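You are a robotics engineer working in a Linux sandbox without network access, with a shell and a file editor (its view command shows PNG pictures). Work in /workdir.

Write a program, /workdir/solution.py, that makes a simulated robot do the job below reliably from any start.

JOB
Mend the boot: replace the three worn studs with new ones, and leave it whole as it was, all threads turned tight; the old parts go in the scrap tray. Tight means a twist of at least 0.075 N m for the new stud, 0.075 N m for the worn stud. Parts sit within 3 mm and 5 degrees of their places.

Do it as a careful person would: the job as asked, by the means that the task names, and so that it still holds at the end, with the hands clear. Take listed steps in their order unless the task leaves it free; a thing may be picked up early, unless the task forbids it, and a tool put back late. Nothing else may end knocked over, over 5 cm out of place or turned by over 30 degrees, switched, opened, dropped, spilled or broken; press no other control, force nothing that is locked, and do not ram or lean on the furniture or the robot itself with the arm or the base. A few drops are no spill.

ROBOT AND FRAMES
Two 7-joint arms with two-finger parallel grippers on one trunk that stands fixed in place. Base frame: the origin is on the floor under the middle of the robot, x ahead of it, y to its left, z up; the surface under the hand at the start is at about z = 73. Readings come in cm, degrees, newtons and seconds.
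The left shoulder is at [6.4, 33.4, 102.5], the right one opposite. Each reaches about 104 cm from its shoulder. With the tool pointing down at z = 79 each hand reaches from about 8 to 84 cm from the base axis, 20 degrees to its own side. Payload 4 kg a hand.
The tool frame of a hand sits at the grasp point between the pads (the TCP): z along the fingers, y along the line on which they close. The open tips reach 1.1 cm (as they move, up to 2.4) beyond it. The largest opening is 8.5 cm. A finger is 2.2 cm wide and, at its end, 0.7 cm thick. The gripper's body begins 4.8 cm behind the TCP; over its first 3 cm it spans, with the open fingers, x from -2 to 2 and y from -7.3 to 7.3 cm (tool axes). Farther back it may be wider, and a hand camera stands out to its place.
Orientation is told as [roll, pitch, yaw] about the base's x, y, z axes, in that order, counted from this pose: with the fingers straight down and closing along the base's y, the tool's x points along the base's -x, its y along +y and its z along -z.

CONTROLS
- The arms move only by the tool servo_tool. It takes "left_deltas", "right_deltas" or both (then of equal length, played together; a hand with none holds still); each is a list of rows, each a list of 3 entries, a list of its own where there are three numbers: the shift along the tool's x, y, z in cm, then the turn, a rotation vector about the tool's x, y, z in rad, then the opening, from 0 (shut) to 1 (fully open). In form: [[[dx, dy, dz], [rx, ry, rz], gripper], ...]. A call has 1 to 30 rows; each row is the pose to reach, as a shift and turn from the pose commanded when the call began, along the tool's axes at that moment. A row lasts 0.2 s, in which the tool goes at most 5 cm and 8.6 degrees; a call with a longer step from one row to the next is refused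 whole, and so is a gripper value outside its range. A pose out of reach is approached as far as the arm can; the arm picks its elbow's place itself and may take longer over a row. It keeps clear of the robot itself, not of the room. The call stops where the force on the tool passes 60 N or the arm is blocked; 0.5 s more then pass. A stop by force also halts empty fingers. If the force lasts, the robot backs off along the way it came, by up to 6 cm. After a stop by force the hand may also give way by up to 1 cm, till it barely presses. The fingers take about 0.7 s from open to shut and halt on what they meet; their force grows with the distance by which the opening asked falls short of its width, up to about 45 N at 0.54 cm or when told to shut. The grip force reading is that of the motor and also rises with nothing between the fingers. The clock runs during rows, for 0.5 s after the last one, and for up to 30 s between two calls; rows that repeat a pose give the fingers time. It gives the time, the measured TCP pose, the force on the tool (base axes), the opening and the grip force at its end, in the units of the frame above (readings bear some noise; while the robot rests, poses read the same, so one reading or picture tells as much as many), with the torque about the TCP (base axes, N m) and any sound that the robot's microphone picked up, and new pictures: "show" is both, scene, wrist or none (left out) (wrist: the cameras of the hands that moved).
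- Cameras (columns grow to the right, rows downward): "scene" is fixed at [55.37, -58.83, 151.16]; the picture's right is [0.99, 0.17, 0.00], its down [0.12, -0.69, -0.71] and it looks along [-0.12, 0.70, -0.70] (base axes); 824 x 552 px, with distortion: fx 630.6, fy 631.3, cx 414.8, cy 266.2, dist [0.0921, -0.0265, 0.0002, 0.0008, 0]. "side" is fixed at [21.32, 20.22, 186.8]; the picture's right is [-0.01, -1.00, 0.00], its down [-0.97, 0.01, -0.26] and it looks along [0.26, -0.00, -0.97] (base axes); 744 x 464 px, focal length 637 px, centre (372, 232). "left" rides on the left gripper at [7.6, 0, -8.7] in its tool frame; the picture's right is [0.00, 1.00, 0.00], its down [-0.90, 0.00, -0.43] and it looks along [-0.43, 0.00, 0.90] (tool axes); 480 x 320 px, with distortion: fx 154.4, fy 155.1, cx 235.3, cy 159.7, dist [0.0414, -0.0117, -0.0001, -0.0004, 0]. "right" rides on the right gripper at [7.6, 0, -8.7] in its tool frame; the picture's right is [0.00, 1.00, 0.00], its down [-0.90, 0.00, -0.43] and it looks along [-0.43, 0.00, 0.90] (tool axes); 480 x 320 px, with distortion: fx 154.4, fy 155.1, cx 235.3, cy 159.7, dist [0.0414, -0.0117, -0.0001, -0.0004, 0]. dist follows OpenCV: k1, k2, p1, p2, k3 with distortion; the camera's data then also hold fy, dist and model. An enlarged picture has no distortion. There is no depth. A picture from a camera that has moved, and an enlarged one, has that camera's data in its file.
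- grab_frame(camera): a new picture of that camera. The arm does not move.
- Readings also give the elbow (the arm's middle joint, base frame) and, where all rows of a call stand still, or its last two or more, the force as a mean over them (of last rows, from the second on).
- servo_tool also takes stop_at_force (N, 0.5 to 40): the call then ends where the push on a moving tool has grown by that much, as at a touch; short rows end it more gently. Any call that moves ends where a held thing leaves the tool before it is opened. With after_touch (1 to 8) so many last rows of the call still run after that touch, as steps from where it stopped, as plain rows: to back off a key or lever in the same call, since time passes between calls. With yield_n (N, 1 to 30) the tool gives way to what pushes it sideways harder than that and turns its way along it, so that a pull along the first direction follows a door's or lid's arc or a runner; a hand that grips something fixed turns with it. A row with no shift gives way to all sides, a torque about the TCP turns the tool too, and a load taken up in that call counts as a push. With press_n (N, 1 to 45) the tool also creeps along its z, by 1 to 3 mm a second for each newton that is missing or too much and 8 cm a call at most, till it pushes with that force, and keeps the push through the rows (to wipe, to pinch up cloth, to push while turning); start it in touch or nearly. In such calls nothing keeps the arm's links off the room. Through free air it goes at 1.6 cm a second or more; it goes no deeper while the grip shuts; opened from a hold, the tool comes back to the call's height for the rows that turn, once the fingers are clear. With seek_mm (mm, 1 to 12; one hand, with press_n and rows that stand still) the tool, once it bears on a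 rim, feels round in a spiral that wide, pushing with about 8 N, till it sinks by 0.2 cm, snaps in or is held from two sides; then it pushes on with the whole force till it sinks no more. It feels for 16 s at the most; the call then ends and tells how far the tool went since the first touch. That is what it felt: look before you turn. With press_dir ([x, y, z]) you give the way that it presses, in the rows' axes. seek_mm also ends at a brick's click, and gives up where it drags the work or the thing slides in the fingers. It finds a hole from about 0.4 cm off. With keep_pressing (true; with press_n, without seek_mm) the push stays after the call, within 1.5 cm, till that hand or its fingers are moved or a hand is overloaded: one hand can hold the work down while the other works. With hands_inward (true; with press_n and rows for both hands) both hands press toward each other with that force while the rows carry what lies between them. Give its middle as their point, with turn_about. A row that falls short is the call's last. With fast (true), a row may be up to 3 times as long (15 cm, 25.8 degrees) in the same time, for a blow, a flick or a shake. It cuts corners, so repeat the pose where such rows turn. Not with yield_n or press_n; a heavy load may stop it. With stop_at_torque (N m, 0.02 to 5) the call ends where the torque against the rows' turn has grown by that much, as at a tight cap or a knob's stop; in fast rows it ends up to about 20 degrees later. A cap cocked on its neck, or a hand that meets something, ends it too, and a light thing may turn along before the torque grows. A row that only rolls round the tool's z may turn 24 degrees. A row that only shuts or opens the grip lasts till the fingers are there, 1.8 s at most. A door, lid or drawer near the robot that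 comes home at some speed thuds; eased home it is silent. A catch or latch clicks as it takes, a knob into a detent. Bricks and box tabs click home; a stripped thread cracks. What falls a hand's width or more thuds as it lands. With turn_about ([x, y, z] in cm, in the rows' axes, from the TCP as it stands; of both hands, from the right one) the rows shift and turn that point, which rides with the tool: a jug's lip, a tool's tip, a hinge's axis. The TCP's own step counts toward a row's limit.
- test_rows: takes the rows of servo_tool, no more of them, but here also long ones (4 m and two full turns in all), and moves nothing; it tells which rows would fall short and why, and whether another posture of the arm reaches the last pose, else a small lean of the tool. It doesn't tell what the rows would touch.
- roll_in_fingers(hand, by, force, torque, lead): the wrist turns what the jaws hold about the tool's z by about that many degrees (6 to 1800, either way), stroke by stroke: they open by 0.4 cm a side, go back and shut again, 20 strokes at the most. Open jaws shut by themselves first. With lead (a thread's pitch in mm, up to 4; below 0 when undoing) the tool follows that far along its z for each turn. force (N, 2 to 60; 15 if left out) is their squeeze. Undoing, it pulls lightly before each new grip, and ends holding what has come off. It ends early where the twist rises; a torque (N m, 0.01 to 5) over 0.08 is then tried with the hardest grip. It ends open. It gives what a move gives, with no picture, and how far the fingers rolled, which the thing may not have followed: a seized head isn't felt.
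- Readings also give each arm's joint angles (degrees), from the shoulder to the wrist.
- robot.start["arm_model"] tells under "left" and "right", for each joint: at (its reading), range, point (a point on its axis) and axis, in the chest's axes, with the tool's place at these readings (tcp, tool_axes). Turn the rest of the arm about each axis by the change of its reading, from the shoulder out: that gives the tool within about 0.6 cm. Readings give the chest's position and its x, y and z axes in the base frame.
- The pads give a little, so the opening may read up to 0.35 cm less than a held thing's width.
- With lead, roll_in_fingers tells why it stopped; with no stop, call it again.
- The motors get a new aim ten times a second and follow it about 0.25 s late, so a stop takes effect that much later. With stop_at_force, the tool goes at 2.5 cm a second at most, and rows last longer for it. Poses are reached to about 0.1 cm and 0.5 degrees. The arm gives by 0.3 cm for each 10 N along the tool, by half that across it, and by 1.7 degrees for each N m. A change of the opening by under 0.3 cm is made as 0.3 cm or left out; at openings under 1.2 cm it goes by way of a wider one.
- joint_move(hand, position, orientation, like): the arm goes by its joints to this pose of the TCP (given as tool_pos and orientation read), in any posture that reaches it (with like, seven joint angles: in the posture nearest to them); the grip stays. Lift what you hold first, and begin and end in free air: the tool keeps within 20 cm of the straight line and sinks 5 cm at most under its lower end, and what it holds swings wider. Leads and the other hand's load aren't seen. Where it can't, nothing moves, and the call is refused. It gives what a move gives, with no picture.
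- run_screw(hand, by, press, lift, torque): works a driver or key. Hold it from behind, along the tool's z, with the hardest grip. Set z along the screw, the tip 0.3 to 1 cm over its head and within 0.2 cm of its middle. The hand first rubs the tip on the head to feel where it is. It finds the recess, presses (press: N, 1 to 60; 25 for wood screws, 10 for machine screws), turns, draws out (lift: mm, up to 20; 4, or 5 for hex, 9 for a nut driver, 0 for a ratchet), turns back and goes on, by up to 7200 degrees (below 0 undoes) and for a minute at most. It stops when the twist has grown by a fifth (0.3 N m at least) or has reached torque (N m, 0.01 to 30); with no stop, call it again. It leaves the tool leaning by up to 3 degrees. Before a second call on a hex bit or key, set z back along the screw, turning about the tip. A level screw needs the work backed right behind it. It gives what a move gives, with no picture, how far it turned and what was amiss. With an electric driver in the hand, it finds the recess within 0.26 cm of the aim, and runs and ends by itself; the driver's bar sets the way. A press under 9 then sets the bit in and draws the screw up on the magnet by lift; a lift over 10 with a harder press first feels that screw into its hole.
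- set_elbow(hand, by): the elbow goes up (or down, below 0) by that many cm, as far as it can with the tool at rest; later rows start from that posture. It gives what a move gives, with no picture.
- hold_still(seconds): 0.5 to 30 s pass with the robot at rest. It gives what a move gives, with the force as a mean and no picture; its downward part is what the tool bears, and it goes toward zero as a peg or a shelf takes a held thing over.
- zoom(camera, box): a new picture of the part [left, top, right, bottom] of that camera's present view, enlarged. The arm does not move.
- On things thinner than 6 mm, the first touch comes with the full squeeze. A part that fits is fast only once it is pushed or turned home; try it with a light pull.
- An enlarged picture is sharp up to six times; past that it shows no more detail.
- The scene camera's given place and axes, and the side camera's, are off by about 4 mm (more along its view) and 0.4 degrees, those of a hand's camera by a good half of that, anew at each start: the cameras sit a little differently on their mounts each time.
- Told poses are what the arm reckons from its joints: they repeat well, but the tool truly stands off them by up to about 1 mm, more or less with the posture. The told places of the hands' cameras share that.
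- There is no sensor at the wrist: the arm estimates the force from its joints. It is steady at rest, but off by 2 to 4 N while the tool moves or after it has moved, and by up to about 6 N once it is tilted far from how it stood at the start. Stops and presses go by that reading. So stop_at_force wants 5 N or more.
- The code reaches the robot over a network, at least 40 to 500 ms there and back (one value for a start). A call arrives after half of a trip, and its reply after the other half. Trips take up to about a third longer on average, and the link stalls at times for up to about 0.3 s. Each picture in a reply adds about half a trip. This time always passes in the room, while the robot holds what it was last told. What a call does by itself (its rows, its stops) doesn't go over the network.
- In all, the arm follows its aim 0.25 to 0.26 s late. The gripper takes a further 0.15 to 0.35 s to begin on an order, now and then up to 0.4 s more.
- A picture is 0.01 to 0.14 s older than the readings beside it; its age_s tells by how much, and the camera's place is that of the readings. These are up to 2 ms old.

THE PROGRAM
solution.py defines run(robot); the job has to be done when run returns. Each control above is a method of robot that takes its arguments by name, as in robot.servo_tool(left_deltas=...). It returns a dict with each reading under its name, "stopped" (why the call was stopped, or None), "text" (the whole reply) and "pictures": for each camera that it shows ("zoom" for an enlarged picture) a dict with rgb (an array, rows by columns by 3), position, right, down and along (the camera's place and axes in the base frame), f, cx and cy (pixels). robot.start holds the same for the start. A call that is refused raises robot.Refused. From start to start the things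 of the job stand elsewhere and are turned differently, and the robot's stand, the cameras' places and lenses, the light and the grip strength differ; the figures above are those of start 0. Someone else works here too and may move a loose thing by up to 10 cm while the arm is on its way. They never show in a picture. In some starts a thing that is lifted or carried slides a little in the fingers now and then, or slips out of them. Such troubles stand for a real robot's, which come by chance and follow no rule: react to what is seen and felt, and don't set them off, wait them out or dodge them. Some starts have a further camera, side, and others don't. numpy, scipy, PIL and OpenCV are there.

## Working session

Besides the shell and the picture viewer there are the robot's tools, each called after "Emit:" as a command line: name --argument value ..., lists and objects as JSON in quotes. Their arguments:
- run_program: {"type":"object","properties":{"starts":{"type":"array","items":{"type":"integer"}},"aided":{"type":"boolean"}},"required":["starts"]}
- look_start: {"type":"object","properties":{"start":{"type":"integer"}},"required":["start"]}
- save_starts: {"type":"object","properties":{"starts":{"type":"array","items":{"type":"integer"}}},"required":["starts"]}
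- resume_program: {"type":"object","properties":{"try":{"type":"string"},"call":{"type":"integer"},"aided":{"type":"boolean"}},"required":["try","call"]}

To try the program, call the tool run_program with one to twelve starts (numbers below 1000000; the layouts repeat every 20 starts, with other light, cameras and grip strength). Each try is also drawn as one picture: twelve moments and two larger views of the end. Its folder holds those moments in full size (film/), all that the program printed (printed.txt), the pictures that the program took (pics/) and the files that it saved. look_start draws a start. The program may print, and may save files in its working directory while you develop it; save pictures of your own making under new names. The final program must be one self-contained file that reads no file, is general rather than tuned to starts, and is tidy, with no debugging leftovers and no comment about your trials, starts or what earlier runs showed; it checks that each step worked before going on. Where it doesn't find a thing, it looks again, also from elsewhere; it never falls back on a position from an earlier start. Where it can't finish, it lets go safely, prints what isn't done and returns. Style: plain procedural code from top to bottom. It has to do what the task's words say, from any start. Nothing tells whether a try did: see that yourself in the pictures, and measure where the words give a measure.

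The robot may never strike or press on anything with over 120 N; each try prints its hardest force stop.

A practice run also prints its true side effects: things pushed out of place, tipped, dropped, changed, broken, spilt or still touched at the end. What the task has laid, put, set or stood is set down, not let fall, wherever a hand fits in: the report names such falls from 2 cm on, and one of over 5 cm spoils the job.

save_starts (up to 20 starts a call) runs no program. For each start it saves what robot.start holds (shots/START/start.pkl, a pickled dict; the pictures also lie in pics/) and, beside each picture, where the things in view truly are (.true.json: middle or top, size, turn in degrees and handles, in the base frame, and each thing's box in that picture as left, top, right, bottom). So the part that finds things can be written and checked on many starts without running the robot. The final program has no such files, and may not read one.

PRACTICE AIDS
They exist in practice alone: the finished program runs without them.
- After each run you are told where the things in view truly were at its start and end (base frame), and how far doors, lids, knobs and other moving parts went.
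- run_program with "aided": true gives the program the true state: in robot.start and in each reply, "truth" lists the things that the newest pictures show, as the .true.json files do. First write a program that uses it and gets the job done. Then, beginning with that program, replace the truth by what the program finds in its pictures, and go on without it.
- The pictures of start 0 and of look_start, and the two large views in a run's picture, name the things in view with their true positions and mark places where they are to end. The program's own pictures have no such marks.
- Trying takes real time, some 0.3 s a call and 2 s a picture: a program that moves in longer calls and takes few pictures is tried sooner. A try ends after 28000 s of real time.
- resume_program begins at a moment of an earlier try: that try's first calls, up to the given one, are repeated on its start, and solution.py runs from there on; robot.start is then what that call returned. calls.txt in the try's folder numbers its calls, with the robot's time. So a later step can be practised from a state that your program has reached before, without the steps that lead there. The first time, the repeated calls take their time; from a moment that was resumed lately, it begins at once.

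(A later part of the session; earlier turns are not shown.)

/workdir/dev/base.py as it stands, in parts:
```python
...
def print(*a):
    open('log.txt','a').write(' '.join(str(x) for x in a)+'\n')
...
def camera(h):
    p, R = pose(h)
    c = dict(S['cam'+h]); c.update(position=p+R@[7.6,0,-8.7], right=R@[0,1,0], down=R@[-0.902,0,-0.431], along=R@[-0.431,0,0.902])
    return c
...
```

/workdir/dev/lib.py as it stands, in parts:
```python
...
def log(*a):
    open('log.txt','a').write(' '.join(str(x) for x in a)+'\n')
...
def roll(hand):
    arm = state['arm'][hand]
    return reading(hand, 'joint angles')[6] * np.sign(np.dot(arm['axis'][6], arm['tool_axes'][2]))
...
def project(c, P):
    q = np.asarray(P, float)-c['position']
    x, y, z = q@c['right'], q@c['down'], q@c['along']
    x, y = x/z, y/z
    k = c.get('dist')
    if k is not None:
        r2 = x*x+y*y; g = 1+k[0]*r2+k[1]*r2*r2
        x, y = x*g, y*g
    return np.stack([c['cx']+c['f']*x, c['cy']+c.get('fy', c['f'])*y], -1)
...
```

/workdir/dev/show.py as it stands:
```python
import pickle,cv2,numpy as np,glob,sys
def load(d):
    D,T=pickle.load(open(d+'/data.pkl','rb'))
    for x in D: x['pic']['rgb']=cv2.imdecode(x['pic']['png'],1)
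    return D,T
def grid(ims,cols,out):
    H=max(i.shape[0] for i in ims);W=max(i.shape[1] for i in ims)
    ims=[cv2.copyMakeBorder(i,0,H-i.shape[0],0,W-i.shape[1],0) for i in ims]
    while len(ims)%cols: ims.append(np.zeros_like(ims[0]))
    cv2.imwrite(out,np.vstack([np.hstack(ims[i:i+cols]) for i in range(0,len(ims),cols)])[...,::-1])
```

View /workdir/v/m.png

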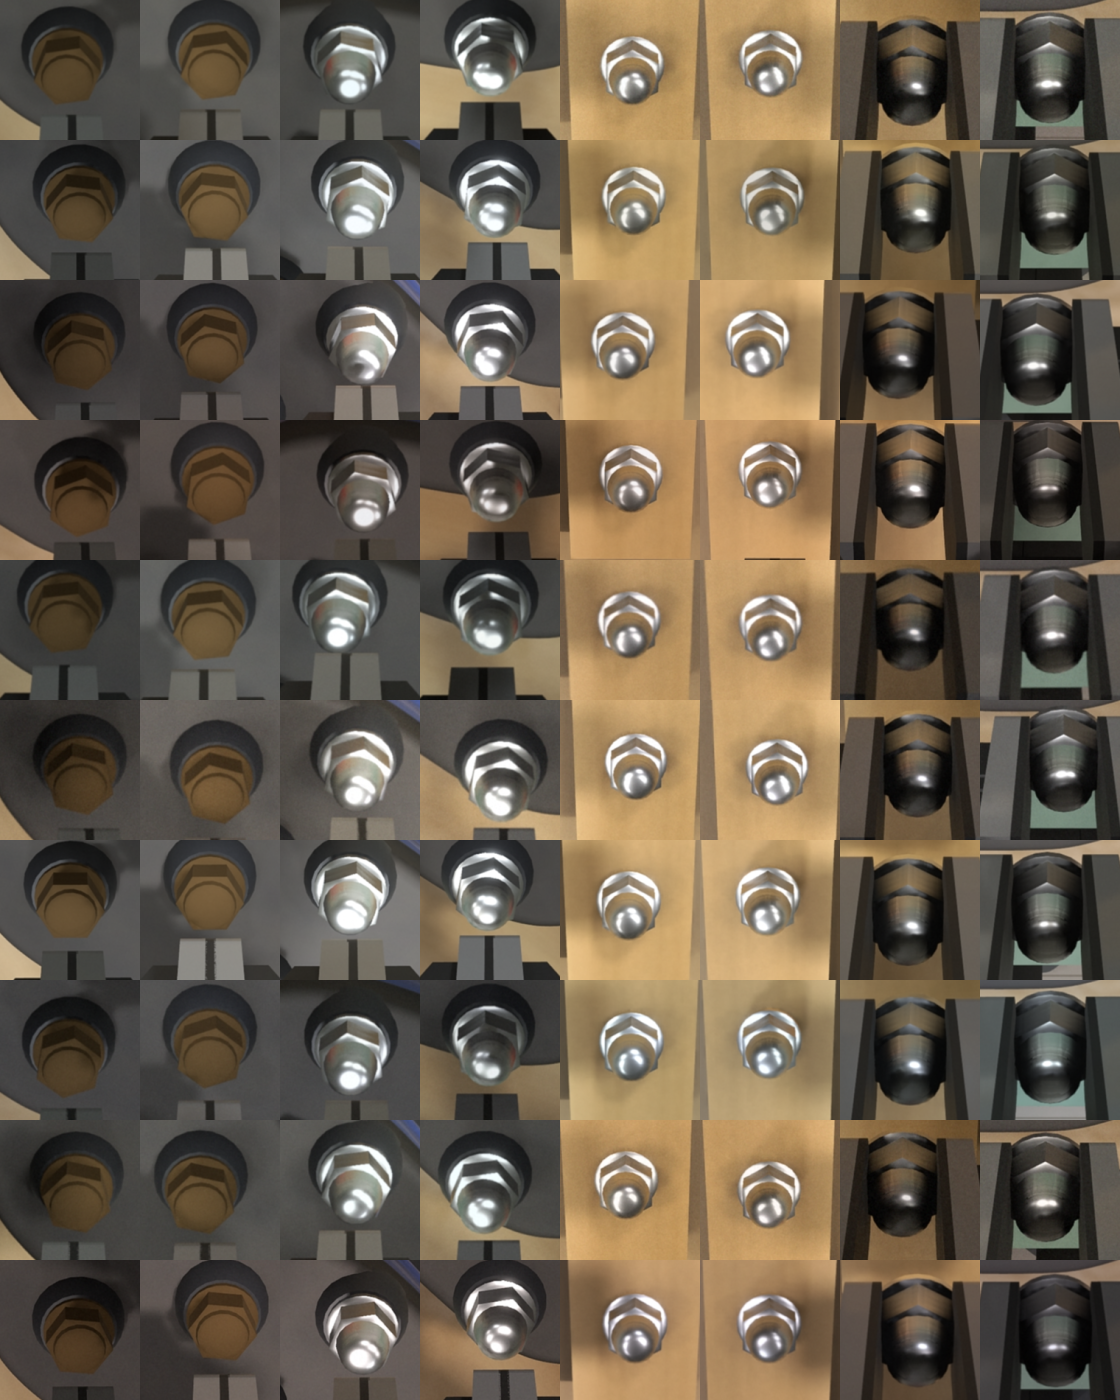

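View /workdir/v/o.png

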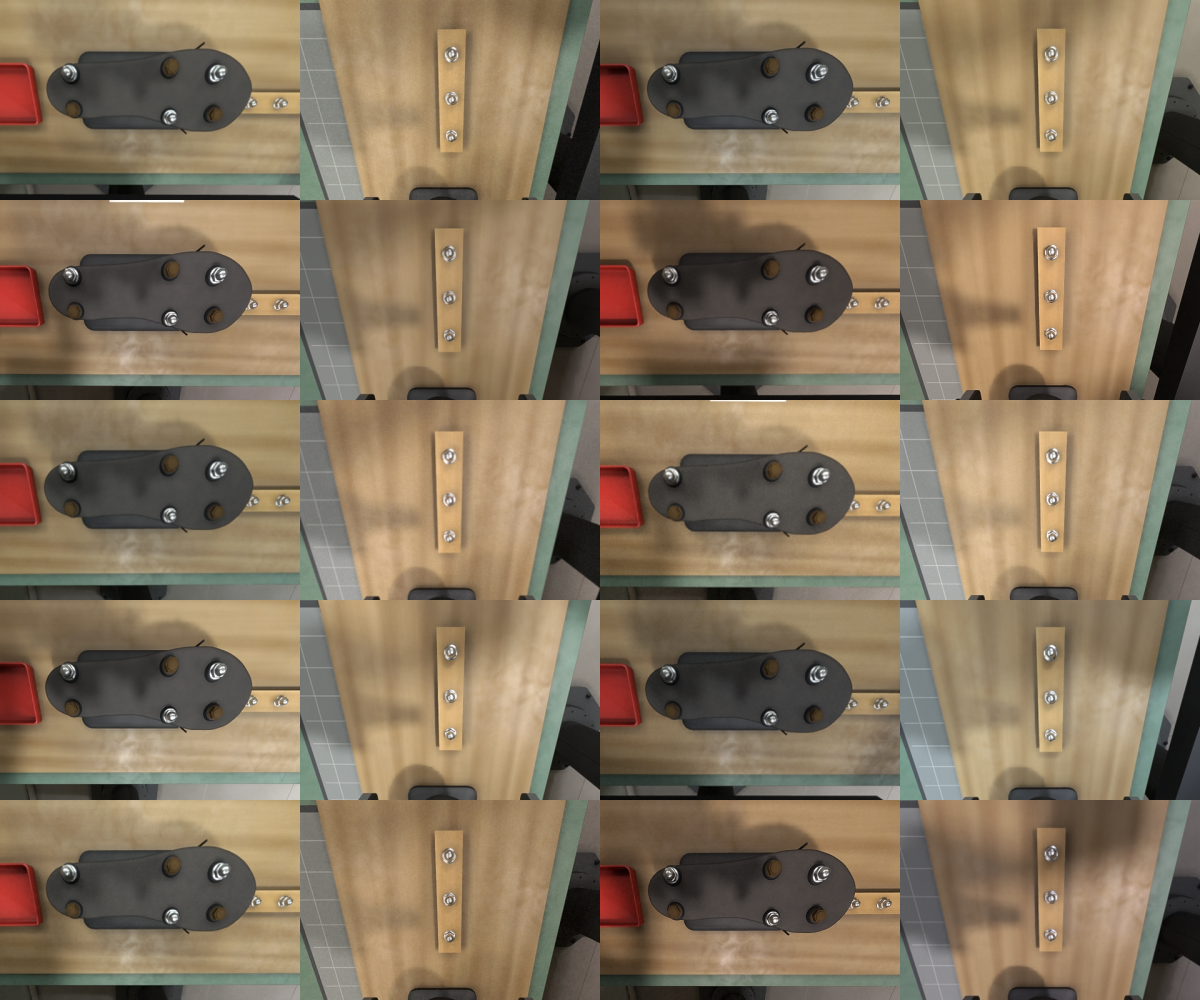

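```bash
cd /workdir; grep -h '^touch' runs/008*/log.txt | awk '{print $6}' | tr '\n' ' '; cat > dev/fit.py <<'E'
import sys; sys.path.insert(0,'dev')
from show import *
from lib import project, wrap
G=dict(rf=0.9,zf=0.15,rh=0.7,zh=0.75,rd=0.6,zt=1.7,rw=0.6,zw=0.9)
def edge_field(rgb):
    level = np.log(cv2.GaussianBlur(rgb.astype(np.float32), (0, 0), 1.0) + 25)
    gy, gx = np.gradient(level, axis=(0, 1))
    xx, yy, xy = (gx * gx).mean(2), (gy * gy).mean(2), (gx * gy).mean(2)
    size = np.sqrt(xx + yy)
    return np.dstack([xx - yy, 2 * xy]) / ((size + 1e-6) * (size + 0.025))[..., None]
def outline(kind, seat, phase, eye, G=G):
    """short 3D segments"""
    toward = eye - seat
    b = np.arctan2(toward[1], toward[0])
    def arc(r, z, half, n):
        a = b + np.linspace(-half, half, n)
        return np.stack([r*np.cos(a), r*np.sin(a), np.full(n, z)], 1)
    lines = [arc(G['rf'], G['zf'], 1.5, 40)]
    for a in np.radians(phase + 60*np.arange(6)):
        out, side = np.array([np.cos(a), np.sin(a), 0]), np.array([-np.sin(a), np.cos(a), 0])
        e = G['rh']*out + np.linspace(-0.52, 0.52, 12)[:, None]*G['rh']*side
        facing = np.cos(a - b)
        if facing > 0.3: lines.append(e + [0, 0, G['zf']])
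        if facing > -0.3 or kind == 'worn': lines.append(e + [0, 0, G['zh']])
    if kind == 'worn':
        lines.append(arc(G['rw'], G['zw'], 1.2, 20))
    else:
        view = toward/np.linalg.norm(toward)
        side = np.array([-np.sin(b), np.cos(b), 0]); up = np.cross(view, side)
        a = np.linspace(-1.3, 1.3, 24)[:, None]
        lines.append([0,0,G['zt']-G['rd']] + G['rd']*(np.cos(a)*up + np.sin(a)*side))
        lines.append(arc(G['rd'], G['zh'], 1.2, 20))
    return [seat + l for l in lines]
def template(pic, lines, seat):
    mid, tw = [], []
    for l in lines:
        q = project(pic, l)
        d = np.diff(q, axis=0); a = np.arctan2(d[:,0], -d[:,1])
        mid.append((q[1:]+q[:-1])/2); tw.append(np.stack([np.cos(2*a), np.sin(2*a)], 1))
    return np.vstack(mid)-project(pic, seat), np.vstack(tw)
def score_map(field, off, tw, centre, reach, step=1.0):
    g = np.arange(-reach, reach+1e-6, step, dtype=np.float32)
    U, V = np.meshgrid(centre[0]+g, centre[1]+g)
    mx=(U.reshape(-1,1)+off[:,0]).astype(np.float32); my=(V.reshape(-1,1)+off[:,1]).astype(np.float32)
    s=(cv2.remap(field,mx,my,cv2.INTER_LINEAR)*tw).sum(2).mean(1)
    i=s.argmax()
    return s[i], np.array([U.flat[i],V.flat[i]])
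if __name__=='__main__':
    items=[]
    for d in sorted(glob.glob('runs/008*')):
        D,T=load(d)
        for x in D:
            if x['tag'] in('worn','new','spare'):
                kind='worn' if x['tag']=='worn' else 'new'
                seat=x['P'].copy(); seat[2]={'worn':86.5,'new':86.5,'spare':75.9}[x['tag']]
                f=edge_field(x['pic']['rgb'])
                s,c=score_map(f,*template(x['pic'],outline(kind,seat,0,x['pic']['position']),seat),project(x['pic'],seat),40,1.5)
                items.append([kind,seat,x['pic'],f,c])
    def total(G,upd=False):
        t=0
        for it in items:
            kind,seat,pic,f,c=it
            s,c2=score_map(f,*template(pic,outline(kind,seat,0,pic['position'],G),seat),c,3 if not upd else 12,0.75)
            t+=s
            if upd: it[4]=c2
        return t/len(items)
    for rep,st in enumerate([0.04,0.02,0.01]):
        total(G,True)
        for k in G:
            c=[(total({**G,k:G[k]+st*i}),G[k]+st*i) for i in range(-4,5)]
            G[k]=max(c)[1]
        print({k:round(v,3) for k,v in G.items()},max(c)[0])
    ims=[]
    for kind,seat,pic,f,c in items[:18]:
        off,tw=template(pic,outline(kind,seat,0,pic['position'],G),seat)
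        im=cv2.resize(cv2.getRectSubPix(pic['rgb'],(160,160),(float(c[0]),float(c[1]+25))),None,fx=1.5,fy=1.5)
        for o in off: cv2.circle(im,tuple(((o+[80,55])*1.5).astype(int)),0,(0,255,0),1)
        ims.append(im)
    grid(ims[:12],6,'v/m.png')
E
python3 dev/fit.py
```

```text
90.0] 90.54] 79.94] 90.02] 90.51] 79.93] 90.02] 90.55] 79.94] 90.02] 90.55] 79.96] 89.99] 90.49] 79.98] 90.01] 90.54] 79.98] 89.98] 90.52] 80.0] 90.0] 90.52] 80.0] 90.08] 90.61] 79.98] 90.04] 90.58] 79.99] {'rf': 0.94, 'zf': 0.07, 'rh': 0.7, 'zh': 0.75, 'rd': 0.6, 'zt': 1.62, 'rw': 0.56, 'zw': 0.86} 0.7009213198116622
{'rf': 0.92, 'zf': 0.05, 'rh': 0.7, 'zh': 0.75, 'rd': 0.6, 'zt': 1.64, 'rw': 0.64, 'zw': 0.86} 0.7160828519364735
{'rf': 0.91, 'zf': 0.03, 'rh': 0.7, 'zh': 0.75, 'rd': 0.59, 'zt': 1.66, 'rw': 0.64, 'zw': 0.85} 0.720905147750803
```

View /workdir/v/m.png

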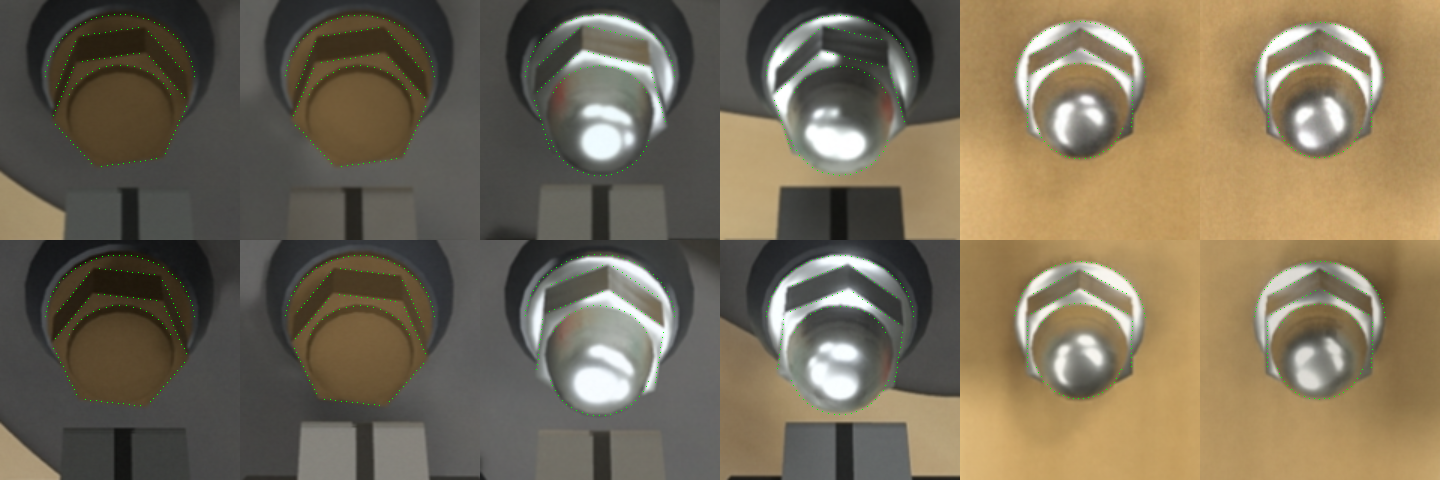

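```bash
cd /workdir
cat > dev/vis.py <<'E'
# ---------------------------------------------------------------- pictures

def project(camera, points):
    offset = np.asarray(points, float) - camera['position']
    depth = np.maximum(offset @ camera['along'], 1e-3)
    x, y = offset @ camera['right'] / depth, offset @ camera['down'] / depth
    return np.stack([camera['cx'] + camera['f'] * x, camera['cy'] + camera['f'] * y], -1)


def ray(camera, pixel):
    way = (camera['along'] + camera['right'] * (pixel[0] - camera['cx']) / camera['f']
           + camera['down'] * (pixel[1] - camera['cy']) / camera['f'])
    return way / np.linalg.norm(way)


def on_level(camera, pixel, height):
    way = ray(camera, pixel)
    return camera['position'] + way * (height - camera['position'][2]) / way[2]


def plan_view(picture, height, middle, half, cell):
    """The picture as a map of a level plane: its colours, the place of each cell, and which cells are in view."""
    steps = np.arange(-half, half, cell)
    x, y = np.meshgrid(middle[0] + steps, middle[1] + steps)
    places = np.dstack([x, y, np.full_like(x, height)])
    pixels = project(picture, places).astype(np.float32)
    smooth = cv2.GaussianBlur(picture['rgb'].astype(np.float32), (0, 0), 0.7)
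    colours = cv2.remap(smooth, pixels, None, cv2.INTER_LINEAR, borderMode=cv2.BORDER_REPLICATE)
    in_view = ((pixels >= 0) & (pixels < picture['rgb'].shape[1::-1])).all(2)
    return colours, places, in_view


def warmth(colours):
    """High on wood, rust and brass; near zero on steel and on the sole."""
    return np.log((colours[..., 0] + 4) / (colours[..., 2] + 4))


def is_red(colours):
    red, green, blue = np.moveaxis(colours + 4, -1, 0)
    return (red > 1.45 * green) & (np.log(red / green) > 2.5 * np.log(green / blue) + 0.1)


def largest_patch(mask, thinnest):
    mask = cv2.morphologyEx(mask.astype(np.uint8), cv2.MORPH_OPEN, np.ones((thinnest, thinnest), np.uint8))
    count, labels, stats, _ = cv2.connectedComponentsWithStats(mask)
    return labels == (1 + stats[1:, cv2.CC_STAT_AREA].argmax() if count > 1 else -1)


def hull_of(mask):
    filled = np.zeros(mask.shape, np.uint8)
    if mask.any():
        cv2.fillConvexPoly(filled, cv2.convexHull(cv2.findNonZero(mask.astype(np.uint8))), 1)
    return filled > 0


def read_layout(picture):
    """Outline of the wooden board and middles of the boot and the tray, as far as the picture shows them."""
    cell = 0.25
    colours, places, in_view = plan_view(picture, BOARD, picture['position'], 70, cell)
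    red, green, blue = np.moveaxis(colours + 4, -1, 0)
    tray = largest_patch(in_view & is_red(colours), 9)
    wood = largest_patch(in_view & ~is_red(colours) & (red > 0.97 * green) & (green > 1.12 * blue)
                         & (red < 2 * green) & (red > 70), 9)
    if wood.sum() * cell ** 2 < 600:
        return {}
    board = hull_of(wood)
    found = {'board': cv2.convexHull(places[board][:, :2].astype(np.float32))}
    boot = largest_patch(board & ~tray & (red < 0.62 * np.median(red[wood]))
                         & (warmth(colours) < np.median(warmth(colours)[wood]) - 0.3), 13)
    if boot.sum() * cell ** 2 > 180:
        found['boot'] = on_level(picture, project(picture, places[boot].mean(0)), SOLE - 2)
    if 60 < tray.sum() * cell ** 2 < 260:
        found['tray'] = on_level(picture, project(picture, places[tray].mean(0)), TRAY_FLOOR + 1.5)
    return found


def read_spots(picture, kind, height, middle):
    """Places where something of a stud's size differs in colour from its surroundings, clearest first."""
    cell = 0.1
    colours, places, in_view = plan_view(picture, height, middle, 22, cell)
    warm = warmth(colours) * (-1 if kind == 'new' else 1)
    centre = cv2.GaussianBlur(warm, (0, 0), (0.22 if kind == 'socket' else 0.35) / cell)
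    warm = cv2.GaussianBlur(warm, (0, 0), 0.1 / cell)
    radius = (0.8 if kind == 'socket' else 1.35) / cell
    ring = [np.roll(warm, (round(radius * np.sin(a)), round(radius * np.cos(a))), (0, 1))
            for a in np.linspace(0, 2 * np.pi, 16, endpoint=False)]
    contrast = (centre - np.sort(ring, 0)[13 if kind == 'new' else 10]) * in_view
    contrast[cv2.dilate(is_red(colours).astype(np.uint8), np.ones((5, 5))) > 0] = 0
    spots = []
    while len(spots) < 12 and contrast.max() > 0.1:
        row, column = np.unravel_index(contrast.argmax(), contrast.shape)
        spots.append((places[row, column], contrast[row, column]))
        cv2.circle(contrast, (int(column), int(row)), int(2 / cell), 0, -1)
    return spots


def edge_field(rgb):
    """Direction of the edges as (cos 2a, sin 2a), faded out where they are faint."""
    level = np.log(cv2.GaussianBlur(rgb.astype(np.float32), (0, 0), 1.0) + 25)
    gy, gx = np.gradient(level, axis=(0, 1))
    xx, yy, xy = (gx * gx).mean(2), (gy * gy).mean(2), (gx * gy).mean(2)
    size = np.sqrt(xx + yy)
    return np.dstack([xx - yy, 2 * xy]) / ((size + 1e-6) * (size + 0.025))[..., None]


def outline(kind, flats, toward):
    """The edges of a stud or socket that an eye in the direction `toward` sees, about the top of the flange."""
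    bearing = np.arctan2(toward[1], toward[0])

    def arc(radius, height, half, count):
        angles = bearing + np.linspace(-half, half, count)
        return np.stack([radius * np.cos(angles), radius * np.sin(angles), np.full(count, height)], 1)

    if kind == 'socket':
        return [arc(0.275, 0, np.pi, 40), arc(0.45, 0, np.pi, 80), arc(0.96, 0, np.pi, 40)]
    lines = [arc(0.91, 0, 1.5, 40)]
    for angle in np.radians(flats + 60 * np.arange(6)):
        out, along = np.array([np.cos(angle), np.sin(angle), 0]), np.array([-np.sin(angle), np.cos(angle), 0])
        edge = HEX_WIDTH / 2 * (out + np.linspace(-0.52, 0.52, 12)[:, None] * along)
        facing = np.cos(angle - bearing)
        if facing > 0.3:
            lines.append(edge)
        if facing > -0.3 or kind == 'worn':
            lines.append(edge + HEX_HEIGHT * UP)
    if kind == 'worn':
        return lines + [arc(0.64, 0.82, 1.2, 20)]
    side = np.array([-np.sin(bearing), np.cos(bearing), 0])
    far = np.cross(toward / np.linalg.norm(toward), side)
    angles = np.linspace(-1.3, 1.3, 24)[:, None]
    dome = (TOP['new'] - 0.6) * UP + 0.6 * (np.cos(angles) * far + np.sin(angles) * side)
    return lines + [dome, arc(0.6, HEX_HEIGHT, 1.2, 20)]


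def match(picture, kind, place):
    """Fit the outline near `place`: (quality from 0 to 1, pixel of its origin, bearing of a flat in degrees)."""
    field = edge_field(picture['rgb'])
    best = (0.0, project(picture, place), 0.0)
    for within in (2.2, 0.3):
        origin = project(picture, place)
        scale = picture['f'] / np.linalg.norm(picture['position'] - place)
        half, slack = int(2.0 * scale), int(within * scale)
        corner = np.round(origin).astype(int) - half - slack
        size = 2 * (half + slack) + 1
        window = cv2.warpAffine(field, np.float32([[1, 0, -corner[0]], [0, 1, -corner[1]]]), (size, size))
        fits = []
        for flats in [0] if kind == 'socket' else range(0, 60, 5 if within > 1 else 2):
            lines = [project(picture, place + line) - origin for line in outline(kind, flats, picture['position'] - place)]
            steps = np.vstack([np.diff(line, axis=0) for line in lines])
            cells = np.round(np.vstack([(line[1:] + line[:-1]) / 2 for line in lines])).astype(int) + half
            normal = 2 * np.arctan2(steps[:, 0], -steps[:, 1])
            pattern = np.zeros((2 * half + 1, 2 * half + 1, 2), np.float32)
            np.add.at(pattern, (cells[:, 1], cells[:, 0]), np.stack([np.cos(normal), np.sin(normal)], 1) / len(cells))
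            _, quality, _, peak = cv2.minMaxLoc(cv2.matchTemplate(window, pattern, cv2.TM_CCORR))
            fits.append((quality, corner + half + np.array(peak), flats))
        best = max(fits, key=lambda fit: fit[0])
        place = on_level(picture, best[1], place[2])
    return best


def crossing(pictures, pixels):
    """The point nearest to the rays through these pixels."""
    across = [np.eye(3) - np.outer(way, way) for way in map(ray, pictures, pixels)]
    return np.linalg.solve(sum(across), sum(a @ picture['position'] for a, picture in zip(across, pictures)))


E
cat > dev/head.py <<'E'
"""Replace the three worn studs of a football boot with the spare ones. Lengths in cm, angles in degrees."""
import cv2
import numpy as np
from scipy.spatial.transform import Rotation

# Rough heights, from the table and the sizes of the things on it; the exact ones are felt.
TABLE = 73.0
BOARD = TABLE + 1.1
TRAY_FLOOR = TABLE + 1.5
RACK = TABLE + 3.0
SOLE = TABLE + 13.5

# A stud's place is the middle of the top of its flange.
HEX_WIDTH = 1.4
HEX_HEIGHT = 0.7
TOP = {'worn': 1.05, 'new': 1.6}
UP = np.array([0.0, 0.0, 1.0])

E
cat > dev/t1.py <<'E'
import sys,time; sys.path.insert(0,'dev')
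from show import *
exec(open('dev/head.py').read()); exec(open('dev/vis.py').read())
np.set_printoptions(precision=2,suppress=True)
rng=np.random.default_rng(0)
for d in sorted(glob.glob('runs/008*')):
    D,T=load(d); o=d[-7:]
    for tag in('worn','new','spare'):
        xs=[x for x in D if x['tag']==tag]; P=xs[0]['P'].copy(); P[2]=75.95 if tag=='spare' else 86.55
        kind='worn' if tag=='worn' else 'new'
        g=P+np.r_[rng.uniform(-1,1,2),0]
        t=time.time(); f=[match(x['pic'],kind,g) for x in xs]; t=time.time()-t
        other=match(xs[0]['pic'],'new' if kind=='worn' else 'worn',g)[0]; sock=match(xs[0]['pic'],'socket',g)[0]
        o+=f" | {crossing([x['pic'] for x in xs],[a[1] for a in f])-P} q{min(a[0] for a in f):.2f} o{other:.2f} s{sock:.2f} {[a[2] for a in f]}"
    print(o,round(t,1))
    boot=np.array([t['centre'] for t in T if t['name']=='football boot'][0])
    L=read_layout([x for x in D if x['tag']=='wide'][0]['pic'])
    o=f"    boot {L['boot'][:2]-boot[:2]} tray {L['tray'][:2]-boot[:2]-[-.5,26]}" if 'boot' in L and 'tray' in L else str(list(L))
    for tag,kind,z in(('over','worn',87.1),('rack','new',76.5)):
        x=[x for x in D if x['tag']==tag][0]
        sp=read_spots(x['pic'],kind,z,x['P'])
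        tr=np.array([t['centre'] for t in T if t['name']==kind+' stud'])
        o+=' '+kind+str([(round(float(c),2),round(float(np.hypot(*(tr-p)[:,:2].T).min()),1)) for p,c in sp[:5]])
    print(o)
d=pickle.load(open('shots/6/start.pkl','rb'))['pictures']['scene']
for px in((712,0),(668,552)): print([on_level(d,px,z) for z in(110,130,150)])
E
python3 dev/t1.py
```

```text
_start1 | [-0.11 -0.   -0.24] q0.72 o0.66 s0.28 [0, 0] | [-0.12 -0.04 -0.25] q0.67 o0.68 s0.45 [4, 2] | [-0.01  0.1   0.1 ] q0.74 o0.73 s0.44 [0, 0] 0.8
    boot [-0.15  0.24] tray [ 0.03 -0.  ] worn[(0.6, 0.5), (0.57, 0.4), (0.53, 0.3), (0.19, 13.1), (0.16, 14.7)] new[(0.41, 0.1), (0.4, 0.1), (0.39, 0.1)]
start10 | [ 0.04 -0.04 -0.26] q0.74 o0.68 s0.25 [0, 0] | [ 0.02 -0.04 -0.31] q0.70 o0.73 s0.42 [0, 0] | [-0.01 -0.01 -0.34] q0.71 o0.73 s0.40 [0, 2] 0.5
    boot [-0.06 -0.06] tray [ 0.14 -0.26] worn[(0.61, 0.3), (0.59, 0.1), (0.56, 0.4), (0.16, 6.3), (0.16, 13.9)] new[(0.37, 0.3), (0.37, 0.2), (0.37, 0.2)]
start11 | [ 0.07 -0.11  0.02] q0.71 o0.62 s0.20 [0, 0] | [ 0.09 -0.11 -0.02] q0.71 o0.73 s0.30 [0, 0] | [-0.06  0.03 -0.07] q0.75 o0.71 s0.44 [0, 58] 0.6
    boot [-0.12  0.02] tray [-0.14 -0.33] worn[(0.6, 0.3), (0.57, 0.1), (0.55, 0.4), (0.15, 4.4), (0.13, 6.1)] new[(0.38, 0.1), (0.38, 0.2), (0.36, 0.2)]
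_start2 | [-0.11 -0.13  0.14] q0.69 o0.59 s0.25 [0, 0] | [-0.12 -0.12  0.13] q0.62 o0.64 s0.48 [0, 0] | [-0.01  0.07 -0.62] q0.70 o0.74 s0.42 [0, 0] 0.7
    boot [-0.32 -0.23] tray [-0.22 -0.37] worn[(0.63, 0.2), (0.6, 0.3), (0.56, 0.5), (0.15, 6.0), (0.15, 4.3)] new[(0.41, 0.3), (0.39, 0.4), (0.38, 0.4)]
_start3 | [ 0.03  0.11 -0.68] q0.65 o0.65 s0.24 [0, 0] | [-0.03  0.15 -0.7 ] q0.67 o0.67 s0.41 [0, 0] | [ 0.02 -0.05  0.05] q0.69 o0.72 s0.41 [0, 0] 0.5
    boot [0.26 0.43] tray [0.29 0.42] worn[(0.6, 0.6), (0.58, 0.5), (0.55, 0.6), (0.17, 6.7), (0.17, 4.6)] new[(0.4, 0.1), (0.4, 0.1), (0.39, 0.3)]
_start4 | [0.06 0.11 0.59] q0.65 o0.59 s0.24 [0, 0] | [0.07 0.12 0.54] q0.71 o0.71 s0.36 [0, 0] | [ 0.02 -0.08  0.28] q0.73 o0.74 s0.45 [0, 58] 0.5
    boot [-0.24  0.01] tray [-0.1   0.05] worn[(0.59, 0.3), (0.58, 0.3), (0.53, 0.3), (0.16, 4.6), (0.16, 6.4)] new[(0.4, 0.3), (0.39, 0.2), (0.39, 0.3)]
_start5 | [-0.05 -0.1  -0.63] q0.74 o0.69 s0.26 [0, 0] | [-0.04 -0.06 -0.63] q0.69 o0.72 s0.40 [0, 0] | [ 0.01  0.05 -0.19] q0.70 o0.70 s0.42 [0, 0] 0.5
    boot [0.1  0.24] tray [0.31 0.1 ] worn[(0.62, 0.6), (0.58, 0.2), (0.55, 0.4), (0.16, 14.0), (0.16, 4.4)] new[(0.43, 0.3), (0.39, 0.2), (0.38, 0.2)]
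_start6 | [-0.11 -0.07  0.23] q0.65 o0.62 s0.27 [0, 0] | [-0.09 -0.07  0.26] q0.67 o0.66 s0.43 [0, 0] | [-0.02  0.04 -0.02] q0.71 o0.72 s0.42 [2, 0] 0.5
    boot [-0.27  0.06] tray [-0.04  0.17] worn[(0.63, 0.3), (0.61, 0.2), (0.57, 0.1), (0.2, 14.0), (0.15, 6.3)] new[(0.42, 0.3), (0.4, 0.2), (0.38, 0.3)]
_start7 | [ 0.18 -0.03  0.25] q0.65 o0.63 s0.23 [0, 0] | [0.18 0.02 0.18] q0.78 o0.74 s0.39 [2, 0] | [ 0.04 -0.14  0.32] q0.74 o0.73 s0.44 [2, 58] 0.5
    boot [0.21 0.16] tray [0.24 0.22] worn[(0.59, 0.4), (0.58, 0.3), (0.55, 0.5), (0.2, 4.6), (0.16, 6.7)] new[(0.41, 0.1), (0.39, 0.1), (0.39, 0.2)]
_start8 | [-0.12 -0.17  0.04] q0.72 o0.69 s0.23 [0, 0] | [-0.09 -0.17  0.12] q0.77 o0.77 s0.41 [2, 0] | [-0.07 -0.    0.15] q0.71 o0.70 s0.44 [0, 0] 0.5
    boot [-0.15 -0.33] tray [-0.19 -0.28] worn[(0.64, 0.1), (0.59, 0.3), (0.57, 0.6), (0.2, 4.4), (0.18, 6.0)] new[(0.45, 0.3), (0.42, 0.2), (0.4, 0.1)]
[array([ 76.31,  32.09, 110.  ]), array([ 70.96,   4.55, 130.  ]), array([ 65.61, -22.98, 150.  ])]
[array([ 77.56, -40.99, 110.  ]), array([ 71.82, -45.61, 130.  ]), array([ 66.08, -50.22, 150.  ])]
```

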